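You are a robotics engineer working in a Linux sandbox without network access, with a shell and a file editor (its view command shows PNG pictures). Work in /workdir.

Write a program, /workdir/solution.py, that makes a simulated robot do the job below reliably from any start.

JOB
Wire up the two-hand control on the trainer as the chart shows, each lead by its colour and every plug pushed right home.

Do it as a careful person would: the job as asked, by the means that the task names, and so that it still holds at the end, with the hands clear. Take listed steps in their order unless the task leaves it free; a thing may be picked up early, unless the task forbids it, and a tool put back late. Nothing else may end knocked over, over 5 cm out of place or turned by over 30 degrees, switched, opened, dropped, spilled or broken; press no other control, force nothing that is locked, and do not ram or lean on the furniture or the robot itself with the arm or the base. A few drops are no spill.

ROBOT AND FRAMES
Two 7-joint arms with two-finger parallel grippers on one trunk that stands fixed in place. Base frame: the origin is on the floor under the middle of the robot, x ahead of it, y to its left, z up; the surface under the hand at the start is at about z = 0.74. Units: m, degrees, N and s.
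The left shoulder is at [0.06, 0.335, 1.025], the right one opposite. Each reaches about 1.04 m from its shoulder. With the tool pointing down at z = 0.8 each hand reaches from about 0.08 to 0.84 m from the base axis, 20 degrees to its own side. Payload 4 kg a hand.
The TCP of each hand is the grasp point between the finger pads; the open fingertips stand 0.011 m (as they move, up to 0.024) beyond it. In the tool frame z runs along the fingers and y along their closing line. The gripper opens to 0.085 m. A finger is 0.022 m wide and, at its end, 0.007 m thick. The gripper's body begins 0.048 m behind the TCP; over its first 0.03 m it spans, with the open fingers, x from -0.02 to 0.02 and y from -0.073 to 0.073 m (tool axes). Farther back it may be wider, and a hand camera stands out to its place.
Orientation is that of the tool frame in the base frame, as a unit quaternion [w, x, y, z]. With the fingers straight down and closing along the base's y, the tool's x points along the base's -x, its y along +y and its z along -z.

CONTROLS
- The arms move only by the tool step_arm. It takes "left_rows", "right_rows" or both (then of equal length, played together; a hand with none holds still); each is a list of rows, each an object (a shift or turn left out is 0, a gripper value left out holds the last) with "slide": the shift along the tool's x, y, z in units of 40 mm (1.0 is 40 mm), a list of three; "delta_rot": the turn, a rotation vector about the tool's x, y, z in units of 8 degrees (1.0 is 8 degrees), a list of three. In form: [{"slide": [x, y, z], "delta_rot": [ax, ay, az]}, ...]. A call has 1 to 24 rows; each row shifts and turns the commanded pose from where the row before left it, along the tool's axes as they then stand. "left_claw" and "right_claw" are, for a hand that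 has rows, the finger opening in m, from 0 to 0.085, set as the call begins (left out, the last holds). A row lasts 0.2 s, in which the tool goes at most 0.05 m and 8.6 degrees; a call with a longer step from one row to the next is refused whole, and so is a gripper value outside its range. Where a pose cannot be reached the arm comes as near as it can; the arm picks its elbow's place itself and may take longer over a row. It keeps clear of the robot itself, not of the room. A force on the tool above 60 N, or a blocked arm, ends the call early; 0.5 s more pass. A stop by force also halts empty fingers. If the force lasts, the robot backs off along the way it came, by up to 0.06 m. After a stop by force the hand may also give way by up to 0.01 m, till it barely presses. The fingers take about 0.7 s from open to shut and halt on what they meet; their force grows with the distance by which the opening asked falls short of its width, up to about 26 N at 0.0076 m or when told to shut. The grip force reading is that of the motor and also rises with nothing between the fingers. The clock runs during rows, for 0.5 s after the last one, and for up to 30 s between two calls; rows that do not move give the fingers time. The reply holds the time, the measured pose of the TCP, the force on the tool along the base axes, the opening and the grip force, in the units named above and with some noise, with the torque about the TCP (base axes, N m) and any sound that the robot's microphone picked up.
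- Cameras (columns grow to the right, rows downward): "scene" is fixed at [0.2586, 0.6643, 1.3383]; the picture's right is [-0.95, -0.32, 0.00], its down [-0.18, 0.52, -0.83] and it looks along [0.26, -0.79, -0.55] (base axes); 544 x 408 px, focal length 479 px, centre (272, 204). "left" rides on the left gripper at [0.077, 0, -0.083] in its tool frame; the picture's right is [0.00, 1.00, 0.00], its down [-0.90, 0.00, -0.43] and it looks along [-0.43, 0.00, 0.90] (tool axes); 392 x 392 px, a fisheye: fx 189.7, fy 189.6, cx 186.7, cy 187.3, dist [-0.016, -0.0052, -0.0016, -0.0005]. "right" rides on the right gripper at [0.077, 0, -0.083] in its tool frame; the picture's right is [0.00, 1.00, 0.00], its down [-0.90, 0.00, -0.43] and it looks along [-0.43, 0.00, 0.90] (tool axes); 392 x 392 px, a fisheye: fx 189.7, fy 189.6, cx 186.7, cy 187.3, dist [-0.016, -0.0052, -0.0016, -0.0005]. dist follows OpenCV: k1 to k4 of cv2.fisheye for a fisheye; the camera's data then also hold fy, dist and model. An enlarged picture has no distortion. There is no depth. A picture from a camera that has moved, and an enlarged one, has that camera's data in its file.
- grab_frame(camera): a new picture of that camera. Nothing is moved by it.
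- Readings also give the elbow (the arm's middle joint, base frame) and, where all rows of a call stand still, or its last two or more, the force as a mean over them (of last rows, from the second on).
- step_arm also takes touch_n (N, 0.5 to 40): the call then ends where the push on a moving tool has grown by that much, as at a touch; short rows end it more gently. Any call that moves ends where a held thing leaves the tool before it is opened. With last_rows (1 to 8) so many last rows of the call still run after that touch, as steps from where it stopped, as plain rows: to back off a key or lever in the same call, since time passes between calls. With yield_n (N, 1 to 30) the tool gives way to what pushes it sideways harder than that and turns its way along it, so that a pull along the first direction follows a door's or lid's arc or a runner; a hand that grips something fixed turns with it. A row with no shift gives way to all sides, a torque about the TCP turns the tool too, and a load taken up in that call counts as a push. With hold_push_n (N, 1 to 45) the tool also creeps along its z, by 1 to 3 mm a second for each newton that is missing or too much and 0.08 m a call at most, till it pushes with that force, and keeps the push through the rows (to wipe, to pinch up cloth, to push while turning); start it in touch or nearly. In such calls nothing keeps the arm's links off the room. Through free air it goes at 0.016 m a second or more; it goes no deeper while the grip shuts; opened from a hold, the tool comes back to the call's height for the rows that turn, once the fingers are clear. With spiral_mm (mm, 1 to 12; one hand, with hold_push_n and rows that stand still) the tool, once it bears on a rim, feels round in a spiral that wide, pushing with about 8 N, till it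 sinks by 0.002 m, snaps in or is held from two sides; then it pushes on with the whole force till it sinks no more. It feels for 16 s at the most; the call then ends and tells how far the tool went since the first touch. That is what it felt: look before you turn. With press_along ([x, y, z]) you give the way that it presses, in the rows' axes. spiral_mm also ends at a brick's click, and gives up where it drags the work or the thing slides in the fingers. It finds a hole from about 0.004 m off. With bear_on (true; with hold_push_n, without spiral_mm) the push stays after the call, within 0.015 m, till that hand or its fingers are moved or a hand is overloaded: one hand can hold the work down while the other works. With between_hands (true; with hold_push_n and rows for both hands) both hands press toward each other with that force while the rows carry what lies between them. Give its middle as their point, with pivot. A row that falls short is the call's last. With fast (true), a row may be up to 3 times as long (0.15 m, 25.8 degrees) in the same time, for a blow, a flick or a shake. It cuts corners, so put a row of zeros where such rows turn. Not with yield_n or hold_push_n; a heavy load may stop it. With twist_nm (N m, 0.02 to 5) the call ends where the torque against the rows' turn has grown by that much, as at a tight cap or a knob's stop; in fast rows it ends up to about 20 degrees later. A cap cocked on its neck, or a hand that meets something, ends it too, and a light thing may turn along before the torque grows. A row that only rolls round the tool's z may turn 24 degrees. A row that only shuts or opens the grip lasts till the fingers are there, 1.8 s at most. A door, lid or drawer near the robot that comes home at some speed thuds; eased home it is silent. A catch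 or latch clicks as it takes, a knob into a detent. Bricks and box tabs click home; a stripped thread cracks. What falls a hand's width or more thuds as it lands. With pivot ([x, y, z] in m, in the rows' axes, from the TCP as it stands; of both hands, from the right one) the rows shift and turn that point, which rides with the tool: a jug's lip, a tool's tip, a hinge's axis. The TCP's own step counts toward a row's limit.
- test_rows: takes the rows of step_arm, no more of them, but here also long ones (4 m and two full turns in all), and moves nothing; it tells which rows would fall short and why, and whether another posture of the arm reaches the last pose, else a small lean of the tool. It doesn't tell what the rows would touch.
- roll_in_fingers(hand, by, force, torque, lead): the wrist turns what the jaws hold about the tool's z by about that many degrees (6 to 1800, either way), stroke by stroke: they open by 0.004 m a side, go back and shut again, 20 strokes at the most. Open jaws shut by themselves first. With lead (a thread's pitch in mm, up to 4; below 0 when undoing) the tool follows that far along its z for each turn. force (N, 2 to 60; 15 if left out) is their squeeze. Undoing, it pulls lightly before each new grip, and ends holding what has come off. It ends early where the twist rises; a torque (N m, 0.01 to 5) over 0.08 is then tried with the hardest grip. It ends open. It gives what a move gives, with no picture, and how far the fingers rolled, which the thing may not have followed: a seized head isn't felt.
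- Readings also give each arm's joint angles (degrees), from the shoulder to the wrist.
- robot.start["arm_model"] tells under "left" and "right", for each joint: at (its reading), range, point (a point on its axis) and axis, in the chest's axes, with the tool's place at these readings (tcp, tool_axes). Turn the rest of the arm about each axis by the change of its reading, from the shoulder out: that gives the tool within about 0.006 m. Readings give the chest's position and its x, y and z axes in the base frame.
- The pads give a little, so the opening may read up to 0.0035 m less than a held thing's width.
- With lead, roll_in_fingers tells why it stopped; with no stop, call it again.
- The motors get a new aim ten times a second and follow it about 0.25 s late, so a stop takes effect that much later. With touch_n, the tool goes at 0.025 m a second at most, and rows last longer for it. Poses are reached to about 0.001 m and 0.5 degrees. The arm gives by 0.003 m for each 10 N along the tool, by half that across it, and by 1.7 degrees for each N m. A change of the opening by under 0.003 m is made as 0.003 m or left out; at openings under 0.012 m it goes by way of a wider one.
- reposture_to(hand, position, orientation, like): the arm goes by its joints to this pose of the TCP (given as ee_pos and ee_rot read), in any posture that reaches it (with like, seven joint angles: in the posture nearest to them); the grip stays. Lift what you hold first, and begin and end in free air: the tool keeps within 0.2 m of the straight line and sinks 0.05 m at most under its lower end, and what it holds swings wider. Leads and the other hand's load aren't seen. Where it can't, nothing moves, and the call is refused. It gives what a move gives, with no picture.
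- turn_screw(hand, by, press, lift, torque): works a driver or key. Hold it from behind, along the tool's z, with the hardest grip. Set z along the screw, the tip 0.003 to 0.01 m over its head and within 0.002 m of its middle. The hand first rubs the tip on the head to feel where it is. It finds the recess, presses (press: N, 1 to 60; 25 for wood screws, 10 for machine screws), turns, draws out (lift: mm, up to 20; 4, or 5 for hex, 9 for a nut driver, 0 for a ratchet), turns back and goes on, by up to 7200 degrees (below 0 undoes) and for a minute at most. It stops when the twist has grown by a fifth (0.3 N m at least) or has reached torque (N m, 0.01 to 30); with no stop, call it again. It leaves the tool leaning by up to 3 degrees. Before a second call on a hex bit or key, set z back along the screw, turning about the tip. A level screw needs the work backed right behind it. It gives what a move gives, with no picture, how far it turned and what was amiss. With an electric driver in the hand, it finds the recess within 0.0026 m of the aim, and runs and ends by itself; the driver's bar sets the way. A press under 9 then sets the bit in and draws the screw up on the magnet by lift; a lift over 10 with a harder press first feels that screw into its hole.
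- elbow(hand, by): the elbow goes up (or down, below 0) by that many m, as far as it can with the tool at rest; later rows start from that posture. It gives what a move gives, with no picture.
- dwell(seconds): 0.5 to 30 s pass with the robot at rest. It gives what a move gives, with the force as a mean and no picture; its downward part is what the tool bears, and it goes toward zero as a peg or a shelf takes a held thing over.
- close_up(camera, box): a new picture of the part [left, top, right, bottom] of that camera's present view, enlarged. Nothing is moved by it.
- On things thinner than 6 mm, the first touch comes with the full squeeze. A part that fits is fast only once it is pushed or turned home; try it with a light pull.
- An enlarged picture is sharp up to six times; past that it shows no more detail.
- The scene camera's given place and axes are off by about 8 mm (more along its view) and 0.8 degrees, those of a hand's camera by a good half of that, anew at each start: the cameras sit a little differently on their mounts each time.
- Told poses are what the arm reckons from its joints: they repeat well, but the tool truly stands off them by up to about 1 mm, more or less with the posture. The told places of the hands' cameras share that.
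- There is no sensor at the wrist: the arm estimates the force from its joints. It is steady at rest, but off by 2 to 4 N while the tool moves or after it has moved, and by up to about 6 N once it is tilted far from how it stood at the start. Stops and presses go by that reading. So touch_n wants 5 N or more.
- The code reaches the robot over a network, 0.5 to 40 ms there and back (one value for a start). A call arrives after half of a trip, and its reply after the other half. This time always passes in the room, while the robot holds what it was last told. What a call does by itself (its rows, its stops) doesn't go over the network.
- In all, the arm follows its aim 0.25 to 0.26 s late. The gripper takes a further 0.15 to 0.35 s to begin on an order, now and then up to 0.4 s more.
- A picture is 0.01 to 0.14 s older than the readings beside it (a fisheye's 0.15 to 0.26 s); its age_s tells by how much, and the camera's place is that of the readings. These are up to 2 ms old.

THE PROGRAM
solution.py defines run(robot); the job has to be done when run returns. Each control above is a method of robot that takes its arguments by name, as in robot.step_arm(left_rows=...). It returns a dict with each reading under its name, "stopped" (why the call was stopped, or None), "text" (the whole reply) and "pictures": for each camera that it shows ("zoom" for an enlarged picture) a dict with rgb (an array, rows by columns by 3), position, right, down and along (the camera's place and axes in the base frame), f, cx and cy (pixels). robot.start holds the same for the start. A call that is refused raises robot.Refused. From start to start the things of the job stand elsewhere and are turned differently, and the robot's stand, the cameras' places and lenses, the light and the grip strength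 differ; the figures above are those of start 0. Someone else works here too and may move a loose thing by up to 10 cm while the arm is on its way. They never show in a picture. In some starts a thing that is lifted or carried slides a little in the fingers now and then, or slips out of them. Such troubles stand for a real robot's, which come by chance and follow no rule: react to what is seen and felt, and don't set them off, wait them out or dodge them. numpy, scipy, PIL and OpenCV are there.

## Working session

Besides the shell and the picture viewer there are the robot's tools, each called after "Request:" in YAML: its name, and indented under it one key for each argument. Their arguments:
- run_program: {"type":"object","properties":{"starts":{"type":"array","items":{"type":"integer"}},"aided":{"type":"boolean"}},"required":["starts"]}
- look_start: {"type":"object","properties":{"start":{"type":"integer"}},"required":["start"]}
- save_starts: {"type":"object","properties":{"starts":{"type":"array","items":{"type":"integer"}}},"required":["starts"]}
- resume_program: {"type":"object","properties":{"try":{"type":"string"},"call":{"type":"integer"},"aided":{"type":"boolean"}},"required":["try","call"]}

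Start 0 reads:
time_s: 0.0
left_ee_pos: [0.4395, 0.1362, 1.0504]
left_ee_rot: [0.0, -0.001, 1.0, 0.0]
left_force: [0.0, 0.0, 0.0]
left_torque: [0.0, 0.0, 0.0]
left_width: 0.0851
left_finger_force: 0.0
left_joint angles: [3.7, 19.6, -32.8, 85.2, 10.7, 78.4, 142.8]
left_elbow: [0.1979, 0.327, 1.4221]
right_ee_pos: [0.4814, -0.2525, 1.049]
right_ee_rot: [0.0, 0.0, 1.0, 0.0]
right_force: [0.0, 0.0, 0.0]
right_torque: [0.0, 0.0, 0.0]
right_width: 0.0851
right_finger_force: 0.1
right_joint angles: [-23.7, 24.2, -51.2, 84.7, 18.9, 80.1, 151.8]
right_elbow: [0.2111, -0.4053, 1.4109]
chest position: [-0.0001, -0.0, 1.0248]
chest axes: [[1.0, 0.0004, 0.0], [-0.0004, 1.0, 0.0], [0.0, 0.0, 1.0]]
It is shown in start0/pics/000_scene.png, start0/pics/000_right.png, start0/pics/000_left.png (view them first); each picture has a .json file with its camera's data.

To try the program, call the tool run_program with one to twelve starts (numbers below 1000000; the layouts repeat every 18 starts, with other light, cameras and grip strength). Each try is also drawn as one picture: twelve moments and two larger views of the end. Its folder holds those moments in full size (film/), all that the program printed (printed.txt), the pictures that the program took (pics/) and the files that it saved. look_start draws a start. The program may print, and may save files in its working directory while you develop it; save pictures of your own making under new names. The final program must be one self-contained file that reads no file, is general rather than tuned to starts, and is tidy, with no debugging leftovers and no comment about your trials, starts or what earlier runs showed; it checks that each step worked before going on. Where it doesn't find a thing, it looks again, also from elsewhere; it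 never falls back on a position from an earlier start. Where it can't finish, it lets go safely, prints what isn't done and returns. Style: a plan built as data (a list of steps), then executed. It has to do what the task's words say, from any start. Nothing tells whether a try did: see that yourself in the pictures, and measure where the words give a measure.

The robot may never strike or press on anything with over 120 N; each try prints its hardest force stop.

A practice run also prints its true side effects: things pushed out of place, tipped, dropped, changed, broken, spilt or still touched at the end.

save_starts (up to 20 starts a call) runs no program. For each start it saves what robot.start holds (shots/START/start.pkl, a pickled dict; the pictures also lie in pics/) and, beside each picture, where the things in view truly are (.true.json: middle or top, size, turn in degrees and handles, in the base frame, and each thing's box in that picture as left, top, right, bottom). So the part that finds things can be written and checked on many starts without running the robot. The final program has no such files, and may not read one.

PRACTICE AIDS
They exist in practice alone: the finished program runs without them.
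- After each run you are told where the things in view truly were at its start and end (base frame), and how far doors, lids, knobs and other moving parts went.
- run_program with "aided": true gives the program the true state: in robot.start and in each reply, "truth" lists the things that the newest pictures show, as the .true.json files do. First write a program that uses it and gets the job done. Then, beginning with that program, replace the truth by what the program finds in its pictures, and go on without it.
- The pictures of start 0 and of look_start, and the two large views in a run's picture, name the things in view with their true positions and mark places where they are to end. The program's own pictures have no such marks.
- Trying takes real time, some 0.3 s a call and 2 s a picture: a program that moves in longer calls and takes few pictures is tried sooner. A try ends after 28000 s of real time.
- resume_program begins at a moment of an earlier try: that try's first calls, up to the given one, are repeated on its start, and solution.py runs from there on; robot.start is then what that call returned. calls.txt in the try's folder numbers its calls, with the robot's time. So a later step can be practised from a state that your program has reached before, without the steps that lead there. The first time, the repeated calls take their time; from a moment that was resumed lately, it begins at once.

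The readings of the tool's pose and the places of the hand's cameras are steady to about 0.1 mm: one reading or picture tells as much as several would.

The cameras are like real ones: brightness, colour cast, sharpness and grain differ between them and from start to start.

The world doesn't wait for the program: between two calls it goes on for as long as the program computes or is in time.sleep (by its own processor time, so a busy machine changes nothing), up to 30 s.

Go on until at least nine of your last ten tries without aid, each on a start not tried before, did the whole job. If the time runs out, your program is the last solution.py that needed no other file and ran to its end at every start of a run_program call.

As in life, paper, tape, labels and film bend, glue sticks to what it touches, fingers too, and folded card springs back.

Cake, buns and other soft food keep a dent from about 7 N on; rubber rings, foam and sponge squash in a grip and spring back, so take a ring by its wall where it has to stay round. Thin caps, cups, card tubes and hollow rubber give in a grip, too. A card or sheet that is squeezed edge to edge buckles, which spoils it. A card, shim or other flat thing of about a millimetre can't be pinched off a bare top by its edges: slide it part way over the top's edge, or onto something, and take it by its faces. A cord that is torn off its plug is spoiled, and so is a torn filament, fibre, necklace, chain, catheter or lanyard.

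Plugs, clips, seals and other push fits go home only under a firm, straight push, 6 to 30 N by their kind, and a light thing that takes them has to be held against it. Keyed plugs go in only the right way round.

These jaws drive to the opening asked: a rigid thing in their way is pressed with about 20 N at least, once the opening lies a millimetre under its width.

```bash
cd /workdir; ls -laR . | head -50; cat start0/pics/*.json; nproc; python3 -c "import cv2, scipy, numpy; print(cv2.__version__, scipy.__version__, numpy.__version__)"
```

```text
.:
total 16
drwxr-xr-x  4 agent agent 4096 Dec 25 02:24 .
drwxr-xr-x 22 root  root  4096 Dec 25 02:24 ..
drwxr-xr-x  2 agent agent 4096 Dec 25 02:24 pics
drwxr-xr-x  3 agent agent 4096 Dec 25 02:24 start0

./pics:
total 8
drwxr-xr-x 2 agent agent 4096 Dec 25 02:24 .
drwxr-xr-x 4 agent agent 4096 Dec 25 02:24 ..

./start0:
total 12
drwxr-xr-x 3 agent agent 4096 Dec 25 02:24 .
drwxr-xr-x 4 agent agent 4096 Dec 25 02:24 ..
drwxr-xr-x 2 agent agent 4096 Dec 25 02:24 pics

./start0/pics:
total 772
drwxr-xr-x 2 agent agent   4096 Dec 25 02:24 .
drwxr-xr-x 3 agent agent   4096 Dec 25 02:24 ..
-rw-r--r-- 1 agent agent    274 Jan  1  1970 000_left.json
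-rw-r--r-- 1 agent agent 247517 Jan  1  1970 000_left.png
-rw-r--r-- 1 agent agent    271 Jan  1  1970 000_right.json
-rw-r--r-- 1 agent agent 200411 Jan  1  1970 000_right.png
-rw-r--r-- 1 agent agent    199 Jan  1  1970 000_scene.json
-rw-r--r-- 1 agent agent 318129 Jan  1  1970 000_scene.png
{"position": [0.3623, 0.1365, 1.1336], "right": [-0.0022, 1.0, -0.0008], "down": [0.9026, 0.0023, 0.4305], "along": [0.4305, 0.0002, -0.9026], "f": 189.7, "cx": 186.7, "cy": 187.3, "fy": 189.6, "dist": [-0.016, -0.0052, -0.0016, -0.0005], "model": "fisheye", "age_s": 0.182}{"position": [0.4046, -0.252, 1.1308], "right": [-0.0015, 1.0, -0.0008], "down": [0.9021, 0.0018, 0.4315], "along": [0.4315, 0.0, -0.9021], "f": 189.7, "cx": 186.7, "cy": 187.3, "fy": 189.6, "dist": [-0.016, -0.0052, -0.0016, -0.0005], "model": "fisheye", "age_s": 0.215}{"position": [0.2586, 0.6643, 1.3383], "right": [-0.9483, -0.3174, 0.0], "down": [-0.1754, 0.5241, -0.8334], "along": [0.2645, -0.7903, -0.5526], "f": 478.8, "cx": 272.0, "cy": 204.0, "age_s": 0.047}2
4.12.0 1.16.1 2.3.5
```

View /workdir/start0/pics/000_scene.png

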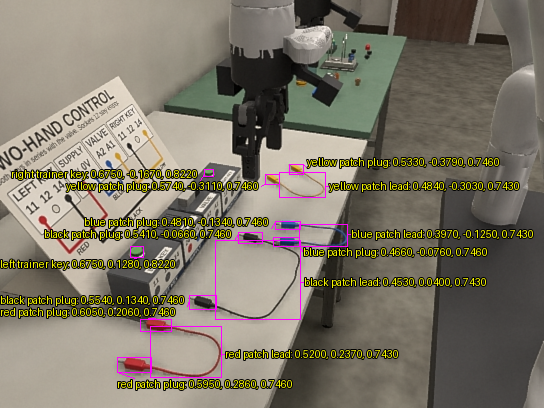

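View /workdir/start0/pics/000_right.png

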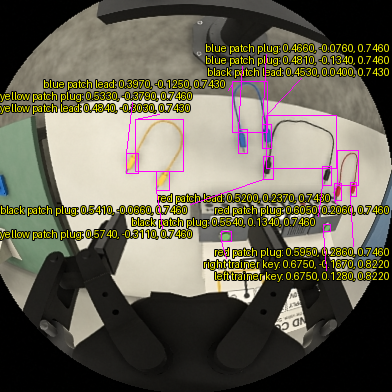

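View /workdir/start0/pics/000_left.png

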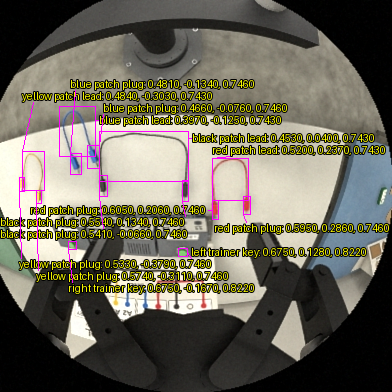

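Request:
save_starts:
  starts: [0,1,2,3,4,5,6,7,8,9,10,11,12,13,14,15,16,17]

```text
shots/0: start.pkl, pics/000_scene.true.json, pics/000_right.true.json, pics/000_left.true.json
shots/1: start.pkl, pics/000_scene.true.json, pics/000_right.true.json, pics/000_left.true.json
shots/2: start.pkl, pics/000_scene.true.json, pics/000_right.true.json, pics/000_left.true.json
shots/3: start.pkl, pics/000_scene.true.json, pics/000_right.true.json, pics/000_left.true.json
shots/4: start.pkl, pics/000_scene.true.json, pics/000_right.true.json, pics/000_left.true.json
shots/5: start.pkl, pics/000_scene.true.json, pics/000_right.true.json, pics/000_left.true.json
shots/6: start.pkl, pics/000_scene.true.json, pics/000_right.true.json, pics/000_left.true.json
shots/7: start.pkl, pics/000_scene.true.json, pics/000_right.true.json, pics/000_left.true.json
shots/8: start.pkl, pics/000_scene.true.json, pics/000_right.true.json, pics/000_left.true.json
shots/9: start.pkl, pics/000_scene.true.json, pics/000_right.true.json, pics/000_left.true.json
shots/10: start.pkl, pics/000_scene.true.json, pics/000_right.true.json, pics/000_left.true.json
shots/11: start.pkl, pics/000_scene.true.json, pics/000_right.true.json, pics/000_left.true.json
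shots/12: start.pkl, pics/000_scene.true.json, pics/000_right.true.json, pics/000_left.true.json
shots/13: start.pkl, pics/000_scene.true.json, pics/000_right.true.json, pics/000_left.true.json
shots/14: start.pkl, pics/000_scene.true.json, pics/000_right.true.json, pics/000_left.true.json
shots/15: start.pkl, pics/000_scene.true.json, pics/000_right.true.json, pics/000_left.true.json
shots/16: start.pkl, pics/000_scene.true.json, pics/000_right.true.json, pics/000_left.true.json
shots/17: start.pkl, pics/000_scene.true.json, pics/000_right.true.json, pics/000_left.true.json
```

```bash
cd /workdir; ls -la shots/0 shots/0/pics; cat shots/0/pics/000_scene.true.json; python3 -c "
import pickle
s=pickle.load(open('shots/0/start.pkl','rb'))
for k,v in s.items():
    if k=='pictures':
        for c,p in v.items(): print(c,{a:(b.shape if hasattr(b,'shape') else b) for a,b in p.items()})
    else: print(k,v)
"
```

```text
shots/0:
total 1568
drwxr-xr-x  3 agent agent    4096 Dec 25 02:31 .
drwxr-xr-x 20 agent agent    4096 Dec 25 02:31 ..
drwxr-xr-x  2 agent agent    4096 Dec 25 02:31 pics
-rw-r--r--  1 agent agent 1592658 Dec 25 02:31 start.pkl

shots/0/pics:
total 736
drwxr-xr-x 2 agent agent   4096 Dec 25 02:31 .
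drwxr-xr-x 3 agent agent   4096 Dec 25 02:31 ..
-rw-r--r-- 1 agent agent    274 Jan  1  1970 000_left.json
-rw-r--r-- 1 agent agent 232226 Jan  1  1970 000_left.png
-rw-r--r-- 1 agent agent   2649 Jan  1  1970 000_left.true.json
-rw-r--r-- 1 agent agent    271 Jan  1  1970 000_right.json
-rw-r--r-- 1 agent agent 183868 Jan  1  1970 000_right.png
-rw-r--r-- 1 agent agent   2664 Jan  1  1970 000_right.true.json
-rw-r--r-- 1 agent agent    199 Jan  1  1970 000_scene.json
-rw-r--r-- 1 agent agent 300866 Jan  1  1970 000_scene.png
-rw-r--r-- 1 agent agent   2665 Jan  1  1970 000_scene.true.json
{"time_s": 0.0, "things": [{"name": "red patch lead", "centre": [0.52, 0.237, 0.743], "corners": [[0.484, 0.261, 0.742], [0.493, 0.206, 0.742], [0.58, 0.203, 0.746], [0.57, 0.283, 0.746]], "top_z": 0.746, "box": [150, 326, 221, 377]}, {"name": "red patch plug", "centre": [0.605, 0.206, 0.746], "size": [0.013, 0.013, 0.054], "yaw": -83.0, "tilt": 90, "foot_top_z": [0.74, 0.753], "box": [140, 319, 171, 331]}, {"name": "red patch plug", "centre": [0.595, 0.286, 0.746], "size": [0.013, 0.013, 0.054], "yaw": -83.0, "tilt": 90, "foot_top_z": [0.74, 0.753], "box": [117, 357, 151, 372]}, {"name": "black patch lead", "centre": [0.453, 0.04, 0.743], "corners": [[0.433, -0.047, 0.742], [0.516, -0.064, 0.746], [0.529, 0.136, 0.746], [0.444, 0.13, 0.742]], "top_z": 0.746, "box": [215, 240, 300, 319]}, {"name": "black patch plug", "centre": [0.554, 0.134, 0.746], "size": [0.013, 0.013, 0.054], "yaw": -94.0, "tilt": 90, "foot_top_z": [0.74, 0.753], "box": [189, 295, 216, 309]}, {"name": "black patch plug", "centre": [0.541, -0.066, 0.746], "size": [0.013, 0.013, 0.054], "yaw": -94.0, "tilt": 90, "foot_top_z": [0.74, 0.753], "box": [238, 232, 262, 243]}, {"name": "yellow patch lead", "centre": [0.484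, -0.303, 0.743], "corners": [[0.442, -0.311, 0.742], [0.511, -0.366, 0.746], [0.553, -0.298, 0.746], [0.473, -0.264, 0.742]], "top_z": 0.746, "box": [279, 172, 325, 197]}, {"name": "yellow patch plug", "centre": [0.533, -0.379, 0.746], "size": [0.013, 0.013, 0.054], "yaw": -121.0, "tilt": 90, "foot_top_z": [0.74, 0.753], "box": [289, 164, 303, 174]}, {"name": "yellow patch plug", "centre": [0.574, -0.311, 0.746], "size": [0.013, 0.013, 0.054], "yaw": -121.0, "tilt": 90, "foot_top_z": [0.74, 0.753], "box": [265, 174, 279, 184]}, {"name": "blue patch lead", "centre": [0.397, -0.125, 0.743], "corners": [[0.355, -0.116, 0.741], [0.37, -0.153, 0.742], [0.457, -0.14, 0.746], [0.442, -0.082, 0.746]], "top_z": 0.746, "box": [299, 224, 347, 246]}, {"name": "blue patch plug", "centre": [0.481, -0.134, 0.746], "size": [0.013, 0.013, 0.054], "yaw": -75.0, "tilt": 90, "foot_top_z": [0.74, 0.753], "box": [275, 221, 300, 229]}, {"name": "blue patch plug", "centre": [0.466, -0.076, 0.746], "size": [0.013, 0.013, 0.054], "yaw": -76.0, "tilt": 90, "foot_top_z": [0.74, 0.753], "box": [273, 237, 299, 246]}, {"name": "right trainer key", "centre": [0.675, -0.167, 0.822], "moves": "slides", "axis": [0.0, 0.0, -1.0], "now": -0.0, "shut_open": [0.0, 0.004], "box": [204, 169, 213, 176]}, {"name": "left trainer key", "centre": [0.675, 0.128, 0.822], "moves": "slides", "axis": [0.0, 0.0, -1.0], "now": -0.0, "shut_open": [0.0, 0.004], "box": [130, 246, 143, 257]}]}stopped None
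text time_s: 0.0
left_ee_pos: [0.4395, 0.1362, 1.0504]
left_ee_rot: [0.0, -0.001, 1.0, 0.0]
left_force: [0.0, 0.0, 0.0]
left_torque: [0.0, 0.0, 0.0]
left_width: 0.0851
left_finger_force: 0.0
left_joint angles: [3.7, 19.6, -32.8, 85.2, 10.7, 78.4, 142.8]
left_elbow: [0.1979, 0.327, 1.4221]
right_ee_pos: [0.4814, -0.2525, 1.049]
right_ee_rot: [0.0, 0.0, 1.0, 0.0]
right_force: [0.0, 0.0, 0.0]
right_torque: [0.0, 0.0, 0.0]
right_width: 0.0851
right_finger_force: 0.1
right_joint angles: [-23.7, 24.2, -51.2, 84.7, 18.9, 80.1, 151.8]
right_elbow: [0.2111, -0.4053, 1.4109]
chest position: [-0.0001, -0.0, 1.0248]
chest axes: [[1.0, 0.0004, 0.0], [-0.0004, 1.0, 0.0], [0.0, 0.0, 1.0]]
time_s 0.0
left_ee_pos [0.4395, 0.1362, 1.0504]
left_ee_rot [0.0, -0.001, 1.0, 0.0]
left_force [0.0, 0.0, 0.0]
left_torque [0.0, 0.0, 0.0]
left_width 0.0851
left_finger_force 0.0
left_joint angles [3.7, 19.6, -32.8, 85.2, 10.7, 78.4, 142.8]
left_elbow [0.1979, 0.327, 1.4221]
right_ee_pos [0.4814, -0.2525, 1.049]
right_ee_rot [0.0, 0.0, 1.0, 0.0]
right_force [0.0, 0.0, 0.0]
right_torque [0.0, 0.0, 0.0]
right_width 0.0851
right_finger_force 0.1
right_joint angles [-23.7, 24.2, -51.2, 84.7, 18.9, 80.1, 151.8]
right_elbow [0.2111, -0.4053, 1.4109]
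chest position [-0.0001, -0.0, 1.0248]
chest axes [[1.0, 0.0004, 0.0], [-0.0004, 1.0, 0.0], [0.0, 0.0, 1.0]]
scene {'position': (3,), 'right': (3,), 'down': (3,), 'along': (3,), 'f': 478.8, 'cx': 272.0, 'cy': 204.0, 'age_s': 0.047, 'rgb': (408, 544, 3)}
right {'position': (3,), 'right': (3,), 'down': (3,), 'along': (3,), 'f': 189.7, 'cx': 186.7, 'cy': 187.3, 'fy': 189.6, 'dist': (4,), 'model': 'fisheye', 'age_s': 0.215, 'rgb': (392, 392, 3)}
left {'position': (3,), 'right': (3,), 'down': (3,), 'along': (3,), 'f': 189.7, 'cx': 186.7, 'cy': 187.3, 'fy': 189.6, 'dist': (4,), 'model': 'fisheye', 'age_s': 0.182, 'rgb': (392, 392, 3)}
arm_model {'left': {'at': [3.74, 19.64, -32.81, 85.16, 10.71, 78.39, 142.77], 'range': [[-175.0, 175.0], [-126.0, 126.0], [-175.0, 175.0], [2.0, 145.0], [-175.0, 175.0], [-117.0, 117.0], [-175.0, 175.0]], 'point': [[0.06, 0.33, -0.1284], [0.0604, 0.3354, 0.0], [0.1313, 0.3371, 0.1981], [0.1983, 0.3274, 0.3975], [0.3573, 0.1988, 0.3565], [0.4398, 0.136, 0.3351], [0.4396, 0.1359, 0.1677]], 'axis': [[0.0, 0.0, -1.0], [0.0652, 0.9979, 0.0], [0.3353, -0.0219, 0.9418], [0.564, 0.8054, -0.1821], [0.7802, -0.592, -0.2019], [0.6045, 0.7966, 0.0], [-0.0006, 0.0004, -1.0]], 'slides': [False, False, False, False, False, False, False], 'tcp': [0.4396, 0.136, 0.0256], 'tool_axes': [[-1.0, -0.0007, 0.0006], [-0.0007, 1.0, 0.0004], [-0.0006, 0.0004, -1.0]]}, 'right': {'at': [-23.74, 24.23, -51.16, 84.71, 18.93, 80.05, 151.8], 'range': [[-175.0, 175.0], [-126.0, 126.0], [-175.0, 175.0], [2.0, 145.0], [-175.0, 175.0], [-117.0, 117.0], [-175.0, 175.0]], 'point': [[0.06, -0.33, -0.1284], [0.0578, -0.3349, 0.0], [0.1343, -0.3755, 0.1918], [0.2108, -0.4048, 0.3857], [0.3892, -0.3023, 0.3519], [0.4811, -0.2529, 0.3336], [0.4811, -0.2527, 0.1662]], 'axis': [[0.0, 0.0, 1.0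], [0.4026, 0.9154, 0.0], [-0.3757, 0.1652, -0.9119], [-0.3976, 0.8601, 0.3196], [-0.8682, -0.4653, 0.1722], [-0.4724, 0.8814, 0.0], [-0.0005, -0.0003, 1.0]], 'slides': [False, False, False, False, False, False, False], 'tcp': [0.4812, -0.2526, 0.0241], 'tool_axes': [[-1.0, 0.0002, -0.0005], [0.0002, 1.0, 0.0003], [0.0005, 0.0003, -1.0]]}}
```

```bash
cd /workdir; mkdir -p v; python3 -c "
import pickle,cv2,numpy as np
ims=[]
for i in range(18):
    s=pickle.load(open(f'shots/{i}/start.pkl','rb'))
    im=s['pictures']['scene']['rgb'][:,:,::-1].copy()
    cv2.putText(im,str(i),(10,30),0,1,(0,0,255),2)
    ims.append(im)
for k in range(2):
    cv2.imwrite(f'v/scenes{k}.png',np.vstack([np.hstack(ims[k*9+r*3:k*9+r*3+3]) for r in range(3)]))
"
```

```text
(no output)
```

View /workdir/v/scenes0.png

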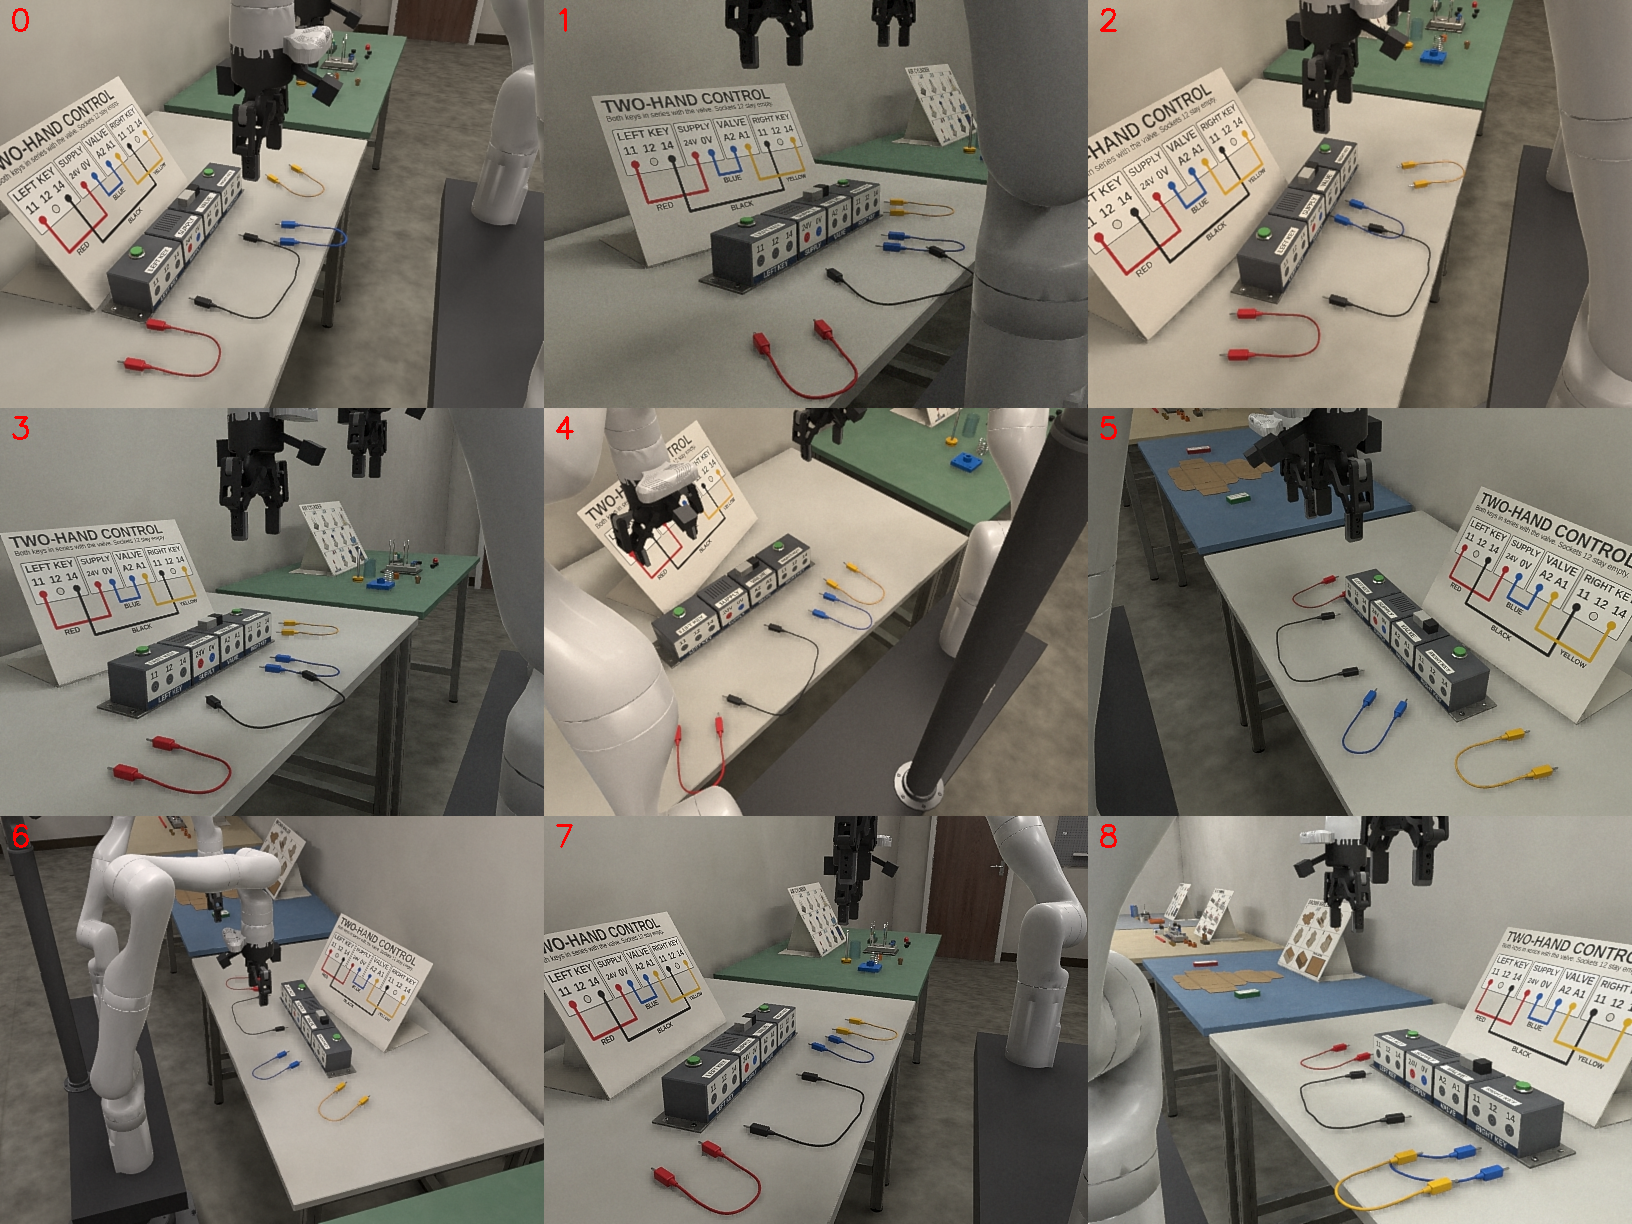

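View /workdir/v/scenes1.png

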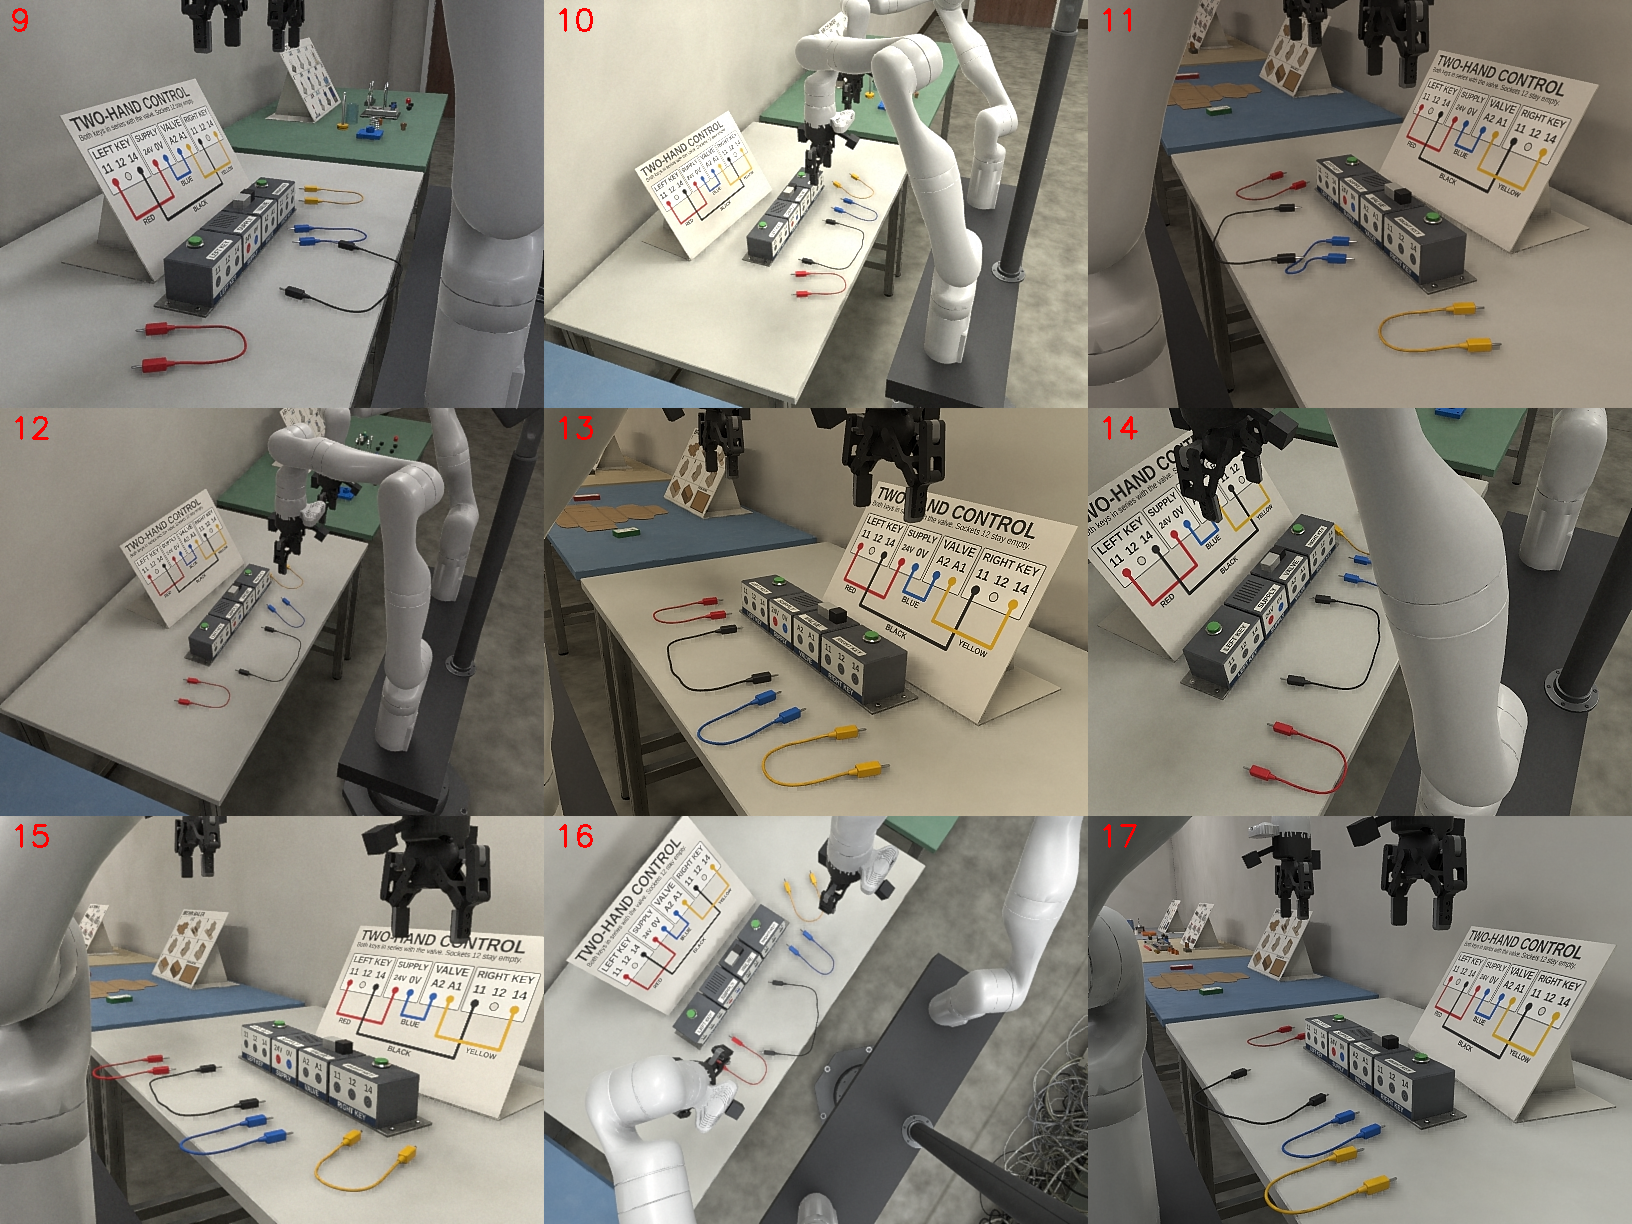

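```bash
cd /workdir; python3 -c "
import json,pickle,numpy as np
for i in range(18):
    T={}
    seen=[]
    for c in ['scene','left','right']:
        for t in json.load(open(f'shots/{i}/pics/000_{c}.true.json'))['things']:
            k=(t['name'],tuple(t['centre']))
            if k not in T: T[k]=t
    s=pickle.load(open(f'shots/{i}/start.pkl','rb'))
    print('---',i,s['left_ee_pos'],s['right_ee_pos'],s['chest position'],s['left_ee_rot'])
    L=[t for k,t in T.items() if 'left trainer' in k[0]][0]['centre'];R=[t for k,t in T.items() if 'right trainer' in k[0]][0]['centre']
    d=np.array(L)-R
    print('  keys',L,R,'yaw %.1f'%np.degrees(np.arctan2(-d[0],d[1])),'len %.4f'%np.linalg.norm(d))
    for col in ['red','black','blue','yellow']:
        print('  ',col,[(t['centre'],t['yaw']+90,t.get('tilt')) for k,t in T.items() if k[0]==col+' patch plug'])
    print('   other',set(k[0] for k in T if 'patch' not in k[0] and 'trainer key' not in k[0]))
"
```

```text
--- 0 [0.4395, 0.1362, 1.0504] [0.4814, -0.2525, 1.049] [-0.0001, -0.0, 1.0248] [0.0, -0.001, 1.0, 0.0]
  keys [0.675, 0.128, 0.822] [0.675, -0.167, 0.822] yaw -0.0 len 0.2950
   red [([0.605, 0.206, 0.746], 7.0, 90), ([0.595, 0.286, 0.746], 7.0, 90)]
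   black [([0.554, 0.134, 0.746], -4.0, 90), ([0.541, -0.066, 0.746], -4.0, 90)]
   blue [([0.481, -0.134, 0.746], 15.0, 90), ([0.466, -0.076, 0.746], 14.0, 90)]
   yellow [([0.533, -0.379, 0.746], -31.0, 90), ([0.574, -0.311, 0.746], -31.0, 90)]
   other set()
--- 1 [0.4225, 0.1814, 1.0688] [0.4714, -0.2705, 1.0907] [0.0, 0.0002, 1.0248] [0.0, 0.0, 1.0, 0.0]
  keys [0.525, 0.128, 0.822] [0.525, -0.167, 0.822] yaw -0.0 len 0.2950
   red [([0.317, 0.236, 0.746], -33.0, 90), ([0.361, 0.302, 0.746], -33.0, 90)]
   black [([0.392, 0.085, 0.746], -28.0, 90), ([0.297, -0.091, 0.746], -28.0, 90)]
   blue [([0.39, -0.128, 0.746], 17.0, 90), ([0.372, -0.071, 0.746], 17.0, 90)]
   yellow [([0.487, -0.336, 0.746], 26.0, 90), ([0.453, -0.263, 0.746], 26.0, 90)]
   other {'wiring chart'}
--- 2 [0.4415, 0.1266, 1.0755] [0.4587, -0.2922, 1.0823] [-0.0001, -0.0, 1.0248] [0.0, -0.001, 1.0, 0.0]
  keys [0.575, 0.128, 0.822] [0.575, -0.167, 0.822] yaw -0.0 len 0.2950
   red [([0.56, 0.243, 0.746], 19.0, 90), ([0.535, 0.319, 0.746], 19.0, 90)]
   black [([0.429, 0.17, 0.746], -2.0, 90), ([0.421, -0.03, 0.747], -3.0, 89)]
   blue [([0.482, -0.094, 0.746], -12.0, 90), ([0.494, -0.035, 0.746], -13.0, 90)]
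   yellow [([0.415, -0.272, 0.746], 34.0, 90), ([0.37, -0.206, 0.746], 34.0, 90)]
   other {'wiring chart'}
--- 3 [0.4542, 0.0714, 1.0301] [0.3989, -0.2289, 1.1102] [0.0, 0.0002, 1.0246] [0.0, -0.001, 1.0, 0.0]
  keys [0.675, 0.078, 0.822] [0.675, -0.217, 0.822] yaw -0.0 len 0.2950
   red [([0.533, 0.204, 0.746], 5.0, 90), ([0.526, 0.283, 0.746], 5.0, 90)]
   black [([0.55, 0.057, 0.746], -27.0, 90), ([0.46, -0.122, 0.746], -27.0, 90)]
   blue [([0.547, -0.183, 0.746], 8.0, 90), ([0.538, -0.124, 0.746], 8.0, 90)]
   yellow [([0.654, -0.428, 0.746], 24.0, 90), ([0.622, -0.355, 0.746], 24.0, 90)]
   other set()
--- 4 [0.4505, 0.0893, 1.0586] [0.4568, -0.2947, 1.0786] [-0.0, -0.0, 1.0247] [-0.001, -0.001, 1.0, 0.0]
  keys [0.525, 0.078, 0.822] [0.525, -0.217, 0.822] yaw -0.0 len 0.2950
   red [([0.295, 0.169, 0.746], -34.0, 90), ([0.34, 0.235, 0.746], -35.0, 90)]
   black [([0.316, 0.115, 0.746], 22.0, 90), ([0.392, -0.07, 0.746], 22.0, 90)]
   blue [([0.366, -0.228, 0.746], 17.0, 90), ([0.348, -0.171, 0.746], 17.0, 90)]
   yellow [([0.393, -0.346, 0.746], 2.0, 90), ([0.391, -0.266, 0.746], 2.0, 90)]
   other {'wiring chart'}
--- 5 [0.5104, 0.1862, 1.0212] [0.4434, -0.1209, 1.1211] [0.0001, -0.0001, 1.0247] [0.0, 0.0, 1.0, 0.0]
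  keys [0.675, 0.177, 0.822] [0.675, -0.118, 0.822] yaw -0.0 len 0.2950
   red [([0.646, 0.266, 0.746], 10.0, 90), ([0.632, 0.345, 0.746], 10.0, 90)]
   black [([0.561, 0.198, 0.746], -12.0, 90), ([0.52, 0.003, 0.746], -12.0, 90)]
   blue [([0.553, -0.126, 0.746], 35.0, 90), ([0.518, -0.077, 0.746], 35.0, 90)]
   yellow [([0.674, -0.344, 0.746], -11.0, 90), ([0.69, -0.266, 0.746], -11.0, 90)]
   other set()
--- 6 [0.4039, 0.2201, 1.1049] [0.4167, -0.1948, 1.071] [-0.0001, 0.0, 1.0247] [0.0, 0.0, 1.0, 0.0]
  keys [0.675, 0.178, 0.822] [0.675, -0.117, 0.822] yaw -0.0 len 0.2950
   red [([0.565, 0.323, 0.746], -23.0, 90), ([0.597, 0.396, 0.746], -23.0, 90)]
   black [([0.569, 0.271, 0.746], -1.0, 90), ([0.566, 0.071, 0.746], -1.0, 90)]
   blue [([0.55, -0.113, 0.746], 19.0, 90), ([0.53, -0.056, 0.746], 19.0, 90)]
   yellow [([0.677, -0.313, 0.746], 28.0, 90), ([0.64, -0.243, 0.746], 28.0, 90)]
   other set()
--- 7 [0.3716, 0.0576, 1.1274] [0.4608, -0.2892, 1.023] [0.0, -0.0001, 1.0247] [0.0, 0.0, 1.0, 0.0]
  keys [0.625, 0.078, 0.822] [0.625, -0.217, 0.822] yaw -0.0 len 0.2950
   red [([0.535, 0.192, 0.746], -20.0, 90), ([0.562, 0.267, 0.746], -20.0, 90)]
   black [([0.489, 0.123, 0.746], -5.0, 90), ([0.473, -0.076, 0.746], -5.0, 90)]
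   blue [([0.478, -0.278, 0.746], -22.0, 90), ([0.501, -0.222, 0.746], -22.0, 90)]
   yellow [([0.462, -0.415, 0.746], -9.0, 90), ([0.475, -0.336, 0.746], -9.0, 90)]
   other set()
--- 8 [0.5214, 0.1549, 1.0294] [0.4042, -0.2194, 1.122] [-0.0002, 0.0, 1.0248] [0.001, 0.0, 1.0, 0.0]
  keys [0.625, 0.078, 0.822] [0.625, -0.217, 0.822] yaw -0.0 len 0.2950
   red [([0.582, 0.195, 0.746], 13.0, 90), ([0.565, 0.273, 0.746], 13.0, 90)]
   black [([0.523, 0.108, 0.746], -10.0, 90), ([0.488, -0.089, 0.746], -10.0, 90)]
   blue [([0.515, -0.286, 0.746], -3.0, 90), ([0.519, -0.226, 0.746], -3.0, 90)]
   yellow [([0.437, -0.279, 0.746], 0.0, 90), ([0.438, -0.199, 0.747], 0.0, 90)]
   other {'wiring chart'}
--- 9 [0.4171, 0.1937, 1.1258] [0.4352, -0.1478, 1.0945] [-0.0001, -0.0001, 1.0248] [0.0, -0.001, 1.0, 0.0]
  keys [0.475, 0.177, 0.822] [0.475, -0.118, 0.822] yaw -0.0 len 0.2950
   red [([0.473, 0.311, 0.746], 29.0, 90), ([0.434, 0.381, 0.746], 29.0, 90)]
   black [([0.32, 0.151, 0.746], -11.0, 90), ([0.281, -0.046, 0.746], -11.0, 90)]
   blue [([0.381, -0.089, 0.746], 27.0, 90), ([0.355, -0.035, 0.746], 27.0, 90)]
   yellow [([0.428, -0.321, 0.746], 17.0, 90), ([0.406, -0.244, 0.746], 17.0, 90)]
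   other {'wiring chart'}
--- 10 [0.4339, 0.1531, 1.0517] [0.5042, -0.3203, 1.0192] [0.0, -0.0002, 1.0249] [0.001, -0.001, 1.0, 0.0]
  keys [0.625, 0.128, 0.822] [0.625, -0.167, 0.822] yaw -0.0 len 0.2950
   red [([0.477, 0.209, 0.746], 25.0, 90), ([0.444, 0.281, 0.746], 25.0, 90)]
   black [([0.481, 0.152, 0.746], 1.0, 90), ([0.483, -0.048, 0.746], 1.0, 90)]
   blue [([0.469, -0.177, 0.746], -11.0, 90), ([0.481, -0.118, 0.746], -11.0, 90)]
   yellow [([0.494, -0.329, 0.746], -32.0, 90), ([0.536, -0.261, 0.746], -32.0, 90)]
   other set()
--- 11 [0.4302, 0.1622, 1.0647] [0.4445, -0.1178, 1.0499] [-0.0, -0.0001, 1.025] [0.0, 0.0, 1.0, 0.0]
  keys [0.525, 0.177, 0.822] [0.525, -0.118, 0.822] yaw -0.0 len 0.2950
   red [([0.449, 0.28, 0.746], 19.0, 90), ([0.424, 0.355, 0.746], 19.0, 90)]
   black [([0.387, 0.176, 0.746], -19.0, 90), ([0.321, -0.013, 0.746], -19.0, 90)]
   blue [([0.395, -0.049, 0.746], -29.0, 90), ([0.424, 0.004, 0.746], -29.0, 90)]
   yellow [([0.466, -0.327, 0.746], -22.0, 90), ([0.496, -0.253, 0.746], -22.0, 90)]
   other {'wiring chart'}
--- 12 [0.4106, 0.2068, 1.1246] [0.4354, -0.1475, 1.0621] [-0.0, 0.0001, 1.0247] [0.0, -0.001, 1.0, 0.0]
  keys [0.675, 0.228, 0.822] [0.675, -0.067, 0.822] yaw -0.0 len 0.2950
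   red [([0.638, 0.379, 0.746], 13.0, 90), ([0.62, 0.457, 0.746], 13.0, 90)]
   black [([0.518, 0.288, 0.746], 3.0, 90), ([0.528, 0.088, 0.746], 3.0, 90)]
   blue [([0.534, -0.061, 0.746], -30.0, 90), ([0.563, -0.009, 0.746], -30.0, 90)]
   yellow [([0.616, -0.248, 0.746], -28.0, 90), ([0.654, -0.178, 0.746], -28.0, 90)]
   other set()
--- 13 [0.4896, 0.2355, 1.031] [0.489, -0.2374, 1.0532] [0.0001, -0.0002, 1.0248] [0.0, -0.001, 1.0, 0.0]
  keys [0.575, 0.178, 0.822] [0.575, -0.117, 0.822] yaw -0.0 len 0.2950
   red [([0.474, 0.245, 0.746], -11.0, 90), ([0.489, 0.323, 0.746], -11.0, 90)]
   black [([0.464, 0.17, 0.746], -9.0, 90), ([0.433, -0.028, 0.746], -9.0, 90)]
   blue [([0.419, -0.143, 0.746], 7.0, 90), ([0.411, -0.084, 0.746], 7.0, 90)]
   yellow [([0.442, -0.295, 0.746], -16.0, 90), ([0.463, -0.218, 0.746], -16.0, 90)]
   other {'wiring chart'}
--- 14 [0.4259, 0.1736, 1.1125] [0.442, -0.1268, 1.1231] [0.0001, 0.0001, 1.0247] [0.0, -0.001, 1.0, 0.0]
  keys [0.525, 0.178, 0.822] [0.525, -0.117, 0.822] yaw -0.0 len 0.2950
   red [([0.352, 0.264, 0.746], 5.0, 90), ([0.346, 0.344, 0.746], 5.0, 90)]
   black [([0.379, 0.173, 0.746], 14.0, 90), ([0.426, -0.021, 0.746], 14.0, 90)]
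   blue [([0.406, -0.159, 0.746], 5.0, 90), ([0.401, -0.099, 0.746], 5.0, 90)]
   yellow [([0.459, -0.302, 0.746], -29.0, 90), ([0.498, -0.233, 0.746], -29.0, 90)]
   other {'wiring chart'}
--- 15 [0.4268, 0.1719, 1.1086] [0.5133, -0.3041, 1.0275] [-0.0, 0.0, 1.0248] [0.001, -0.001, 1.0, 0.0]
  keys [0.575, 0.128, 0.822] [0.575, -0.167, 0.822] yaw -0.0 len 0.2950
   red [([0.352, 0.183, 0.746], -12.0, 90), ([0.368, 0.262, 0.746], -12.0, 90)]
   black [([0.432, 0.15, 0.746], -6.0, 90), ([0.413, -0.049, 0.746], -6.0, 90)]
   blue [([0.385, -0.174, 0.746], -3.0, 90), ([0.389, -0.114, 0.746], -3.0, 90)]
   yellow [([0.503, -0.304, 0.746], 22.0, 90), ([0.473, -0.23, 0.746], 22.0, 90)]
   other {'wiring chart'}
--- 16 [0.4364, 0.1442, 1.0455] [0.4359, -0.3248, 1.0524] [0.0001, 0.0, 1.0249] [0.0, -0.001, 1.0, 0.0]
  keys [0.625, 0.078, 0.822] [0.625, -0.217, 0.822] yaw -0.0 len 0.2950
   red [([0.5, 0.075, 0.746], 0.0, 90), ([0.5, 0.155, 0.746], 0.0, 90)]
   black [([0.406, 0.052, 0.746], 28.0, 90), ([0.5, -0.125, 0.746], 28.0, 90)]
   blue [([0.509, -0.291, 0.746], -8.0, 90), ([0.517, -0.231, 0.746], -8.0, 90)]
   yellow [([0.592, -0.444, 0.746], -37.0, 90), ([0.64, -0.38, 0.746], -37.0, 90)]
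   other set()
--- 17 [0.4455, 0.1135, 1.0395] [0.4453, -0.3119, 1.0478] [-0.0001, 0.0001, 1.0248] [0.0, 0.0, 1.0, -0.001]
  keys [0.525, 0.078, 0.822] [0.525, -0.217, 0.822] yaw -0.0 len 0.2950
   red [([0.506, 0.225, 0.746], 12.0, 90), ([0.489, 0.303, 0.746], 12.0, 90)]
   black [([0.301, 0.052, 0.746], 24.0, 90), ([0.381, -0.131, 0.746], 24.0, 90)]
   blue [([0.402, -0.271, 0.746], 10.0, 90), ([0.391, -0.212, 0.746], 10.0, 90)]
   yellow [([0.34, -0.391, 0.746], 0.0, 90), ([0.34, -0.311, 0.746], 0.0, 90)]
   other {'wiring chart'}
```

```bash
cd /workdir; python3 -c "
import pickle,cv2,numpy as np
ims=[]
for i in [0,1,2,8,11,17]:
    s=pickle.load(open(f'shots/{i}/start.pkl','rb'))
    for c in ['right','left']:
        im=s['pictures'][c]['rgb'][:,:,::-1].copy()
        cv2.putText(im,str(i)+c,(10,30),0,0.7,(0,0,255),2)
        ims.append(im)
cv2.imwrite(f'v/hands.png',np.vstack([np.hstack(ims[r*4:r*4+4]) for r in range(3)]))
"
```

```text
(no output)
```

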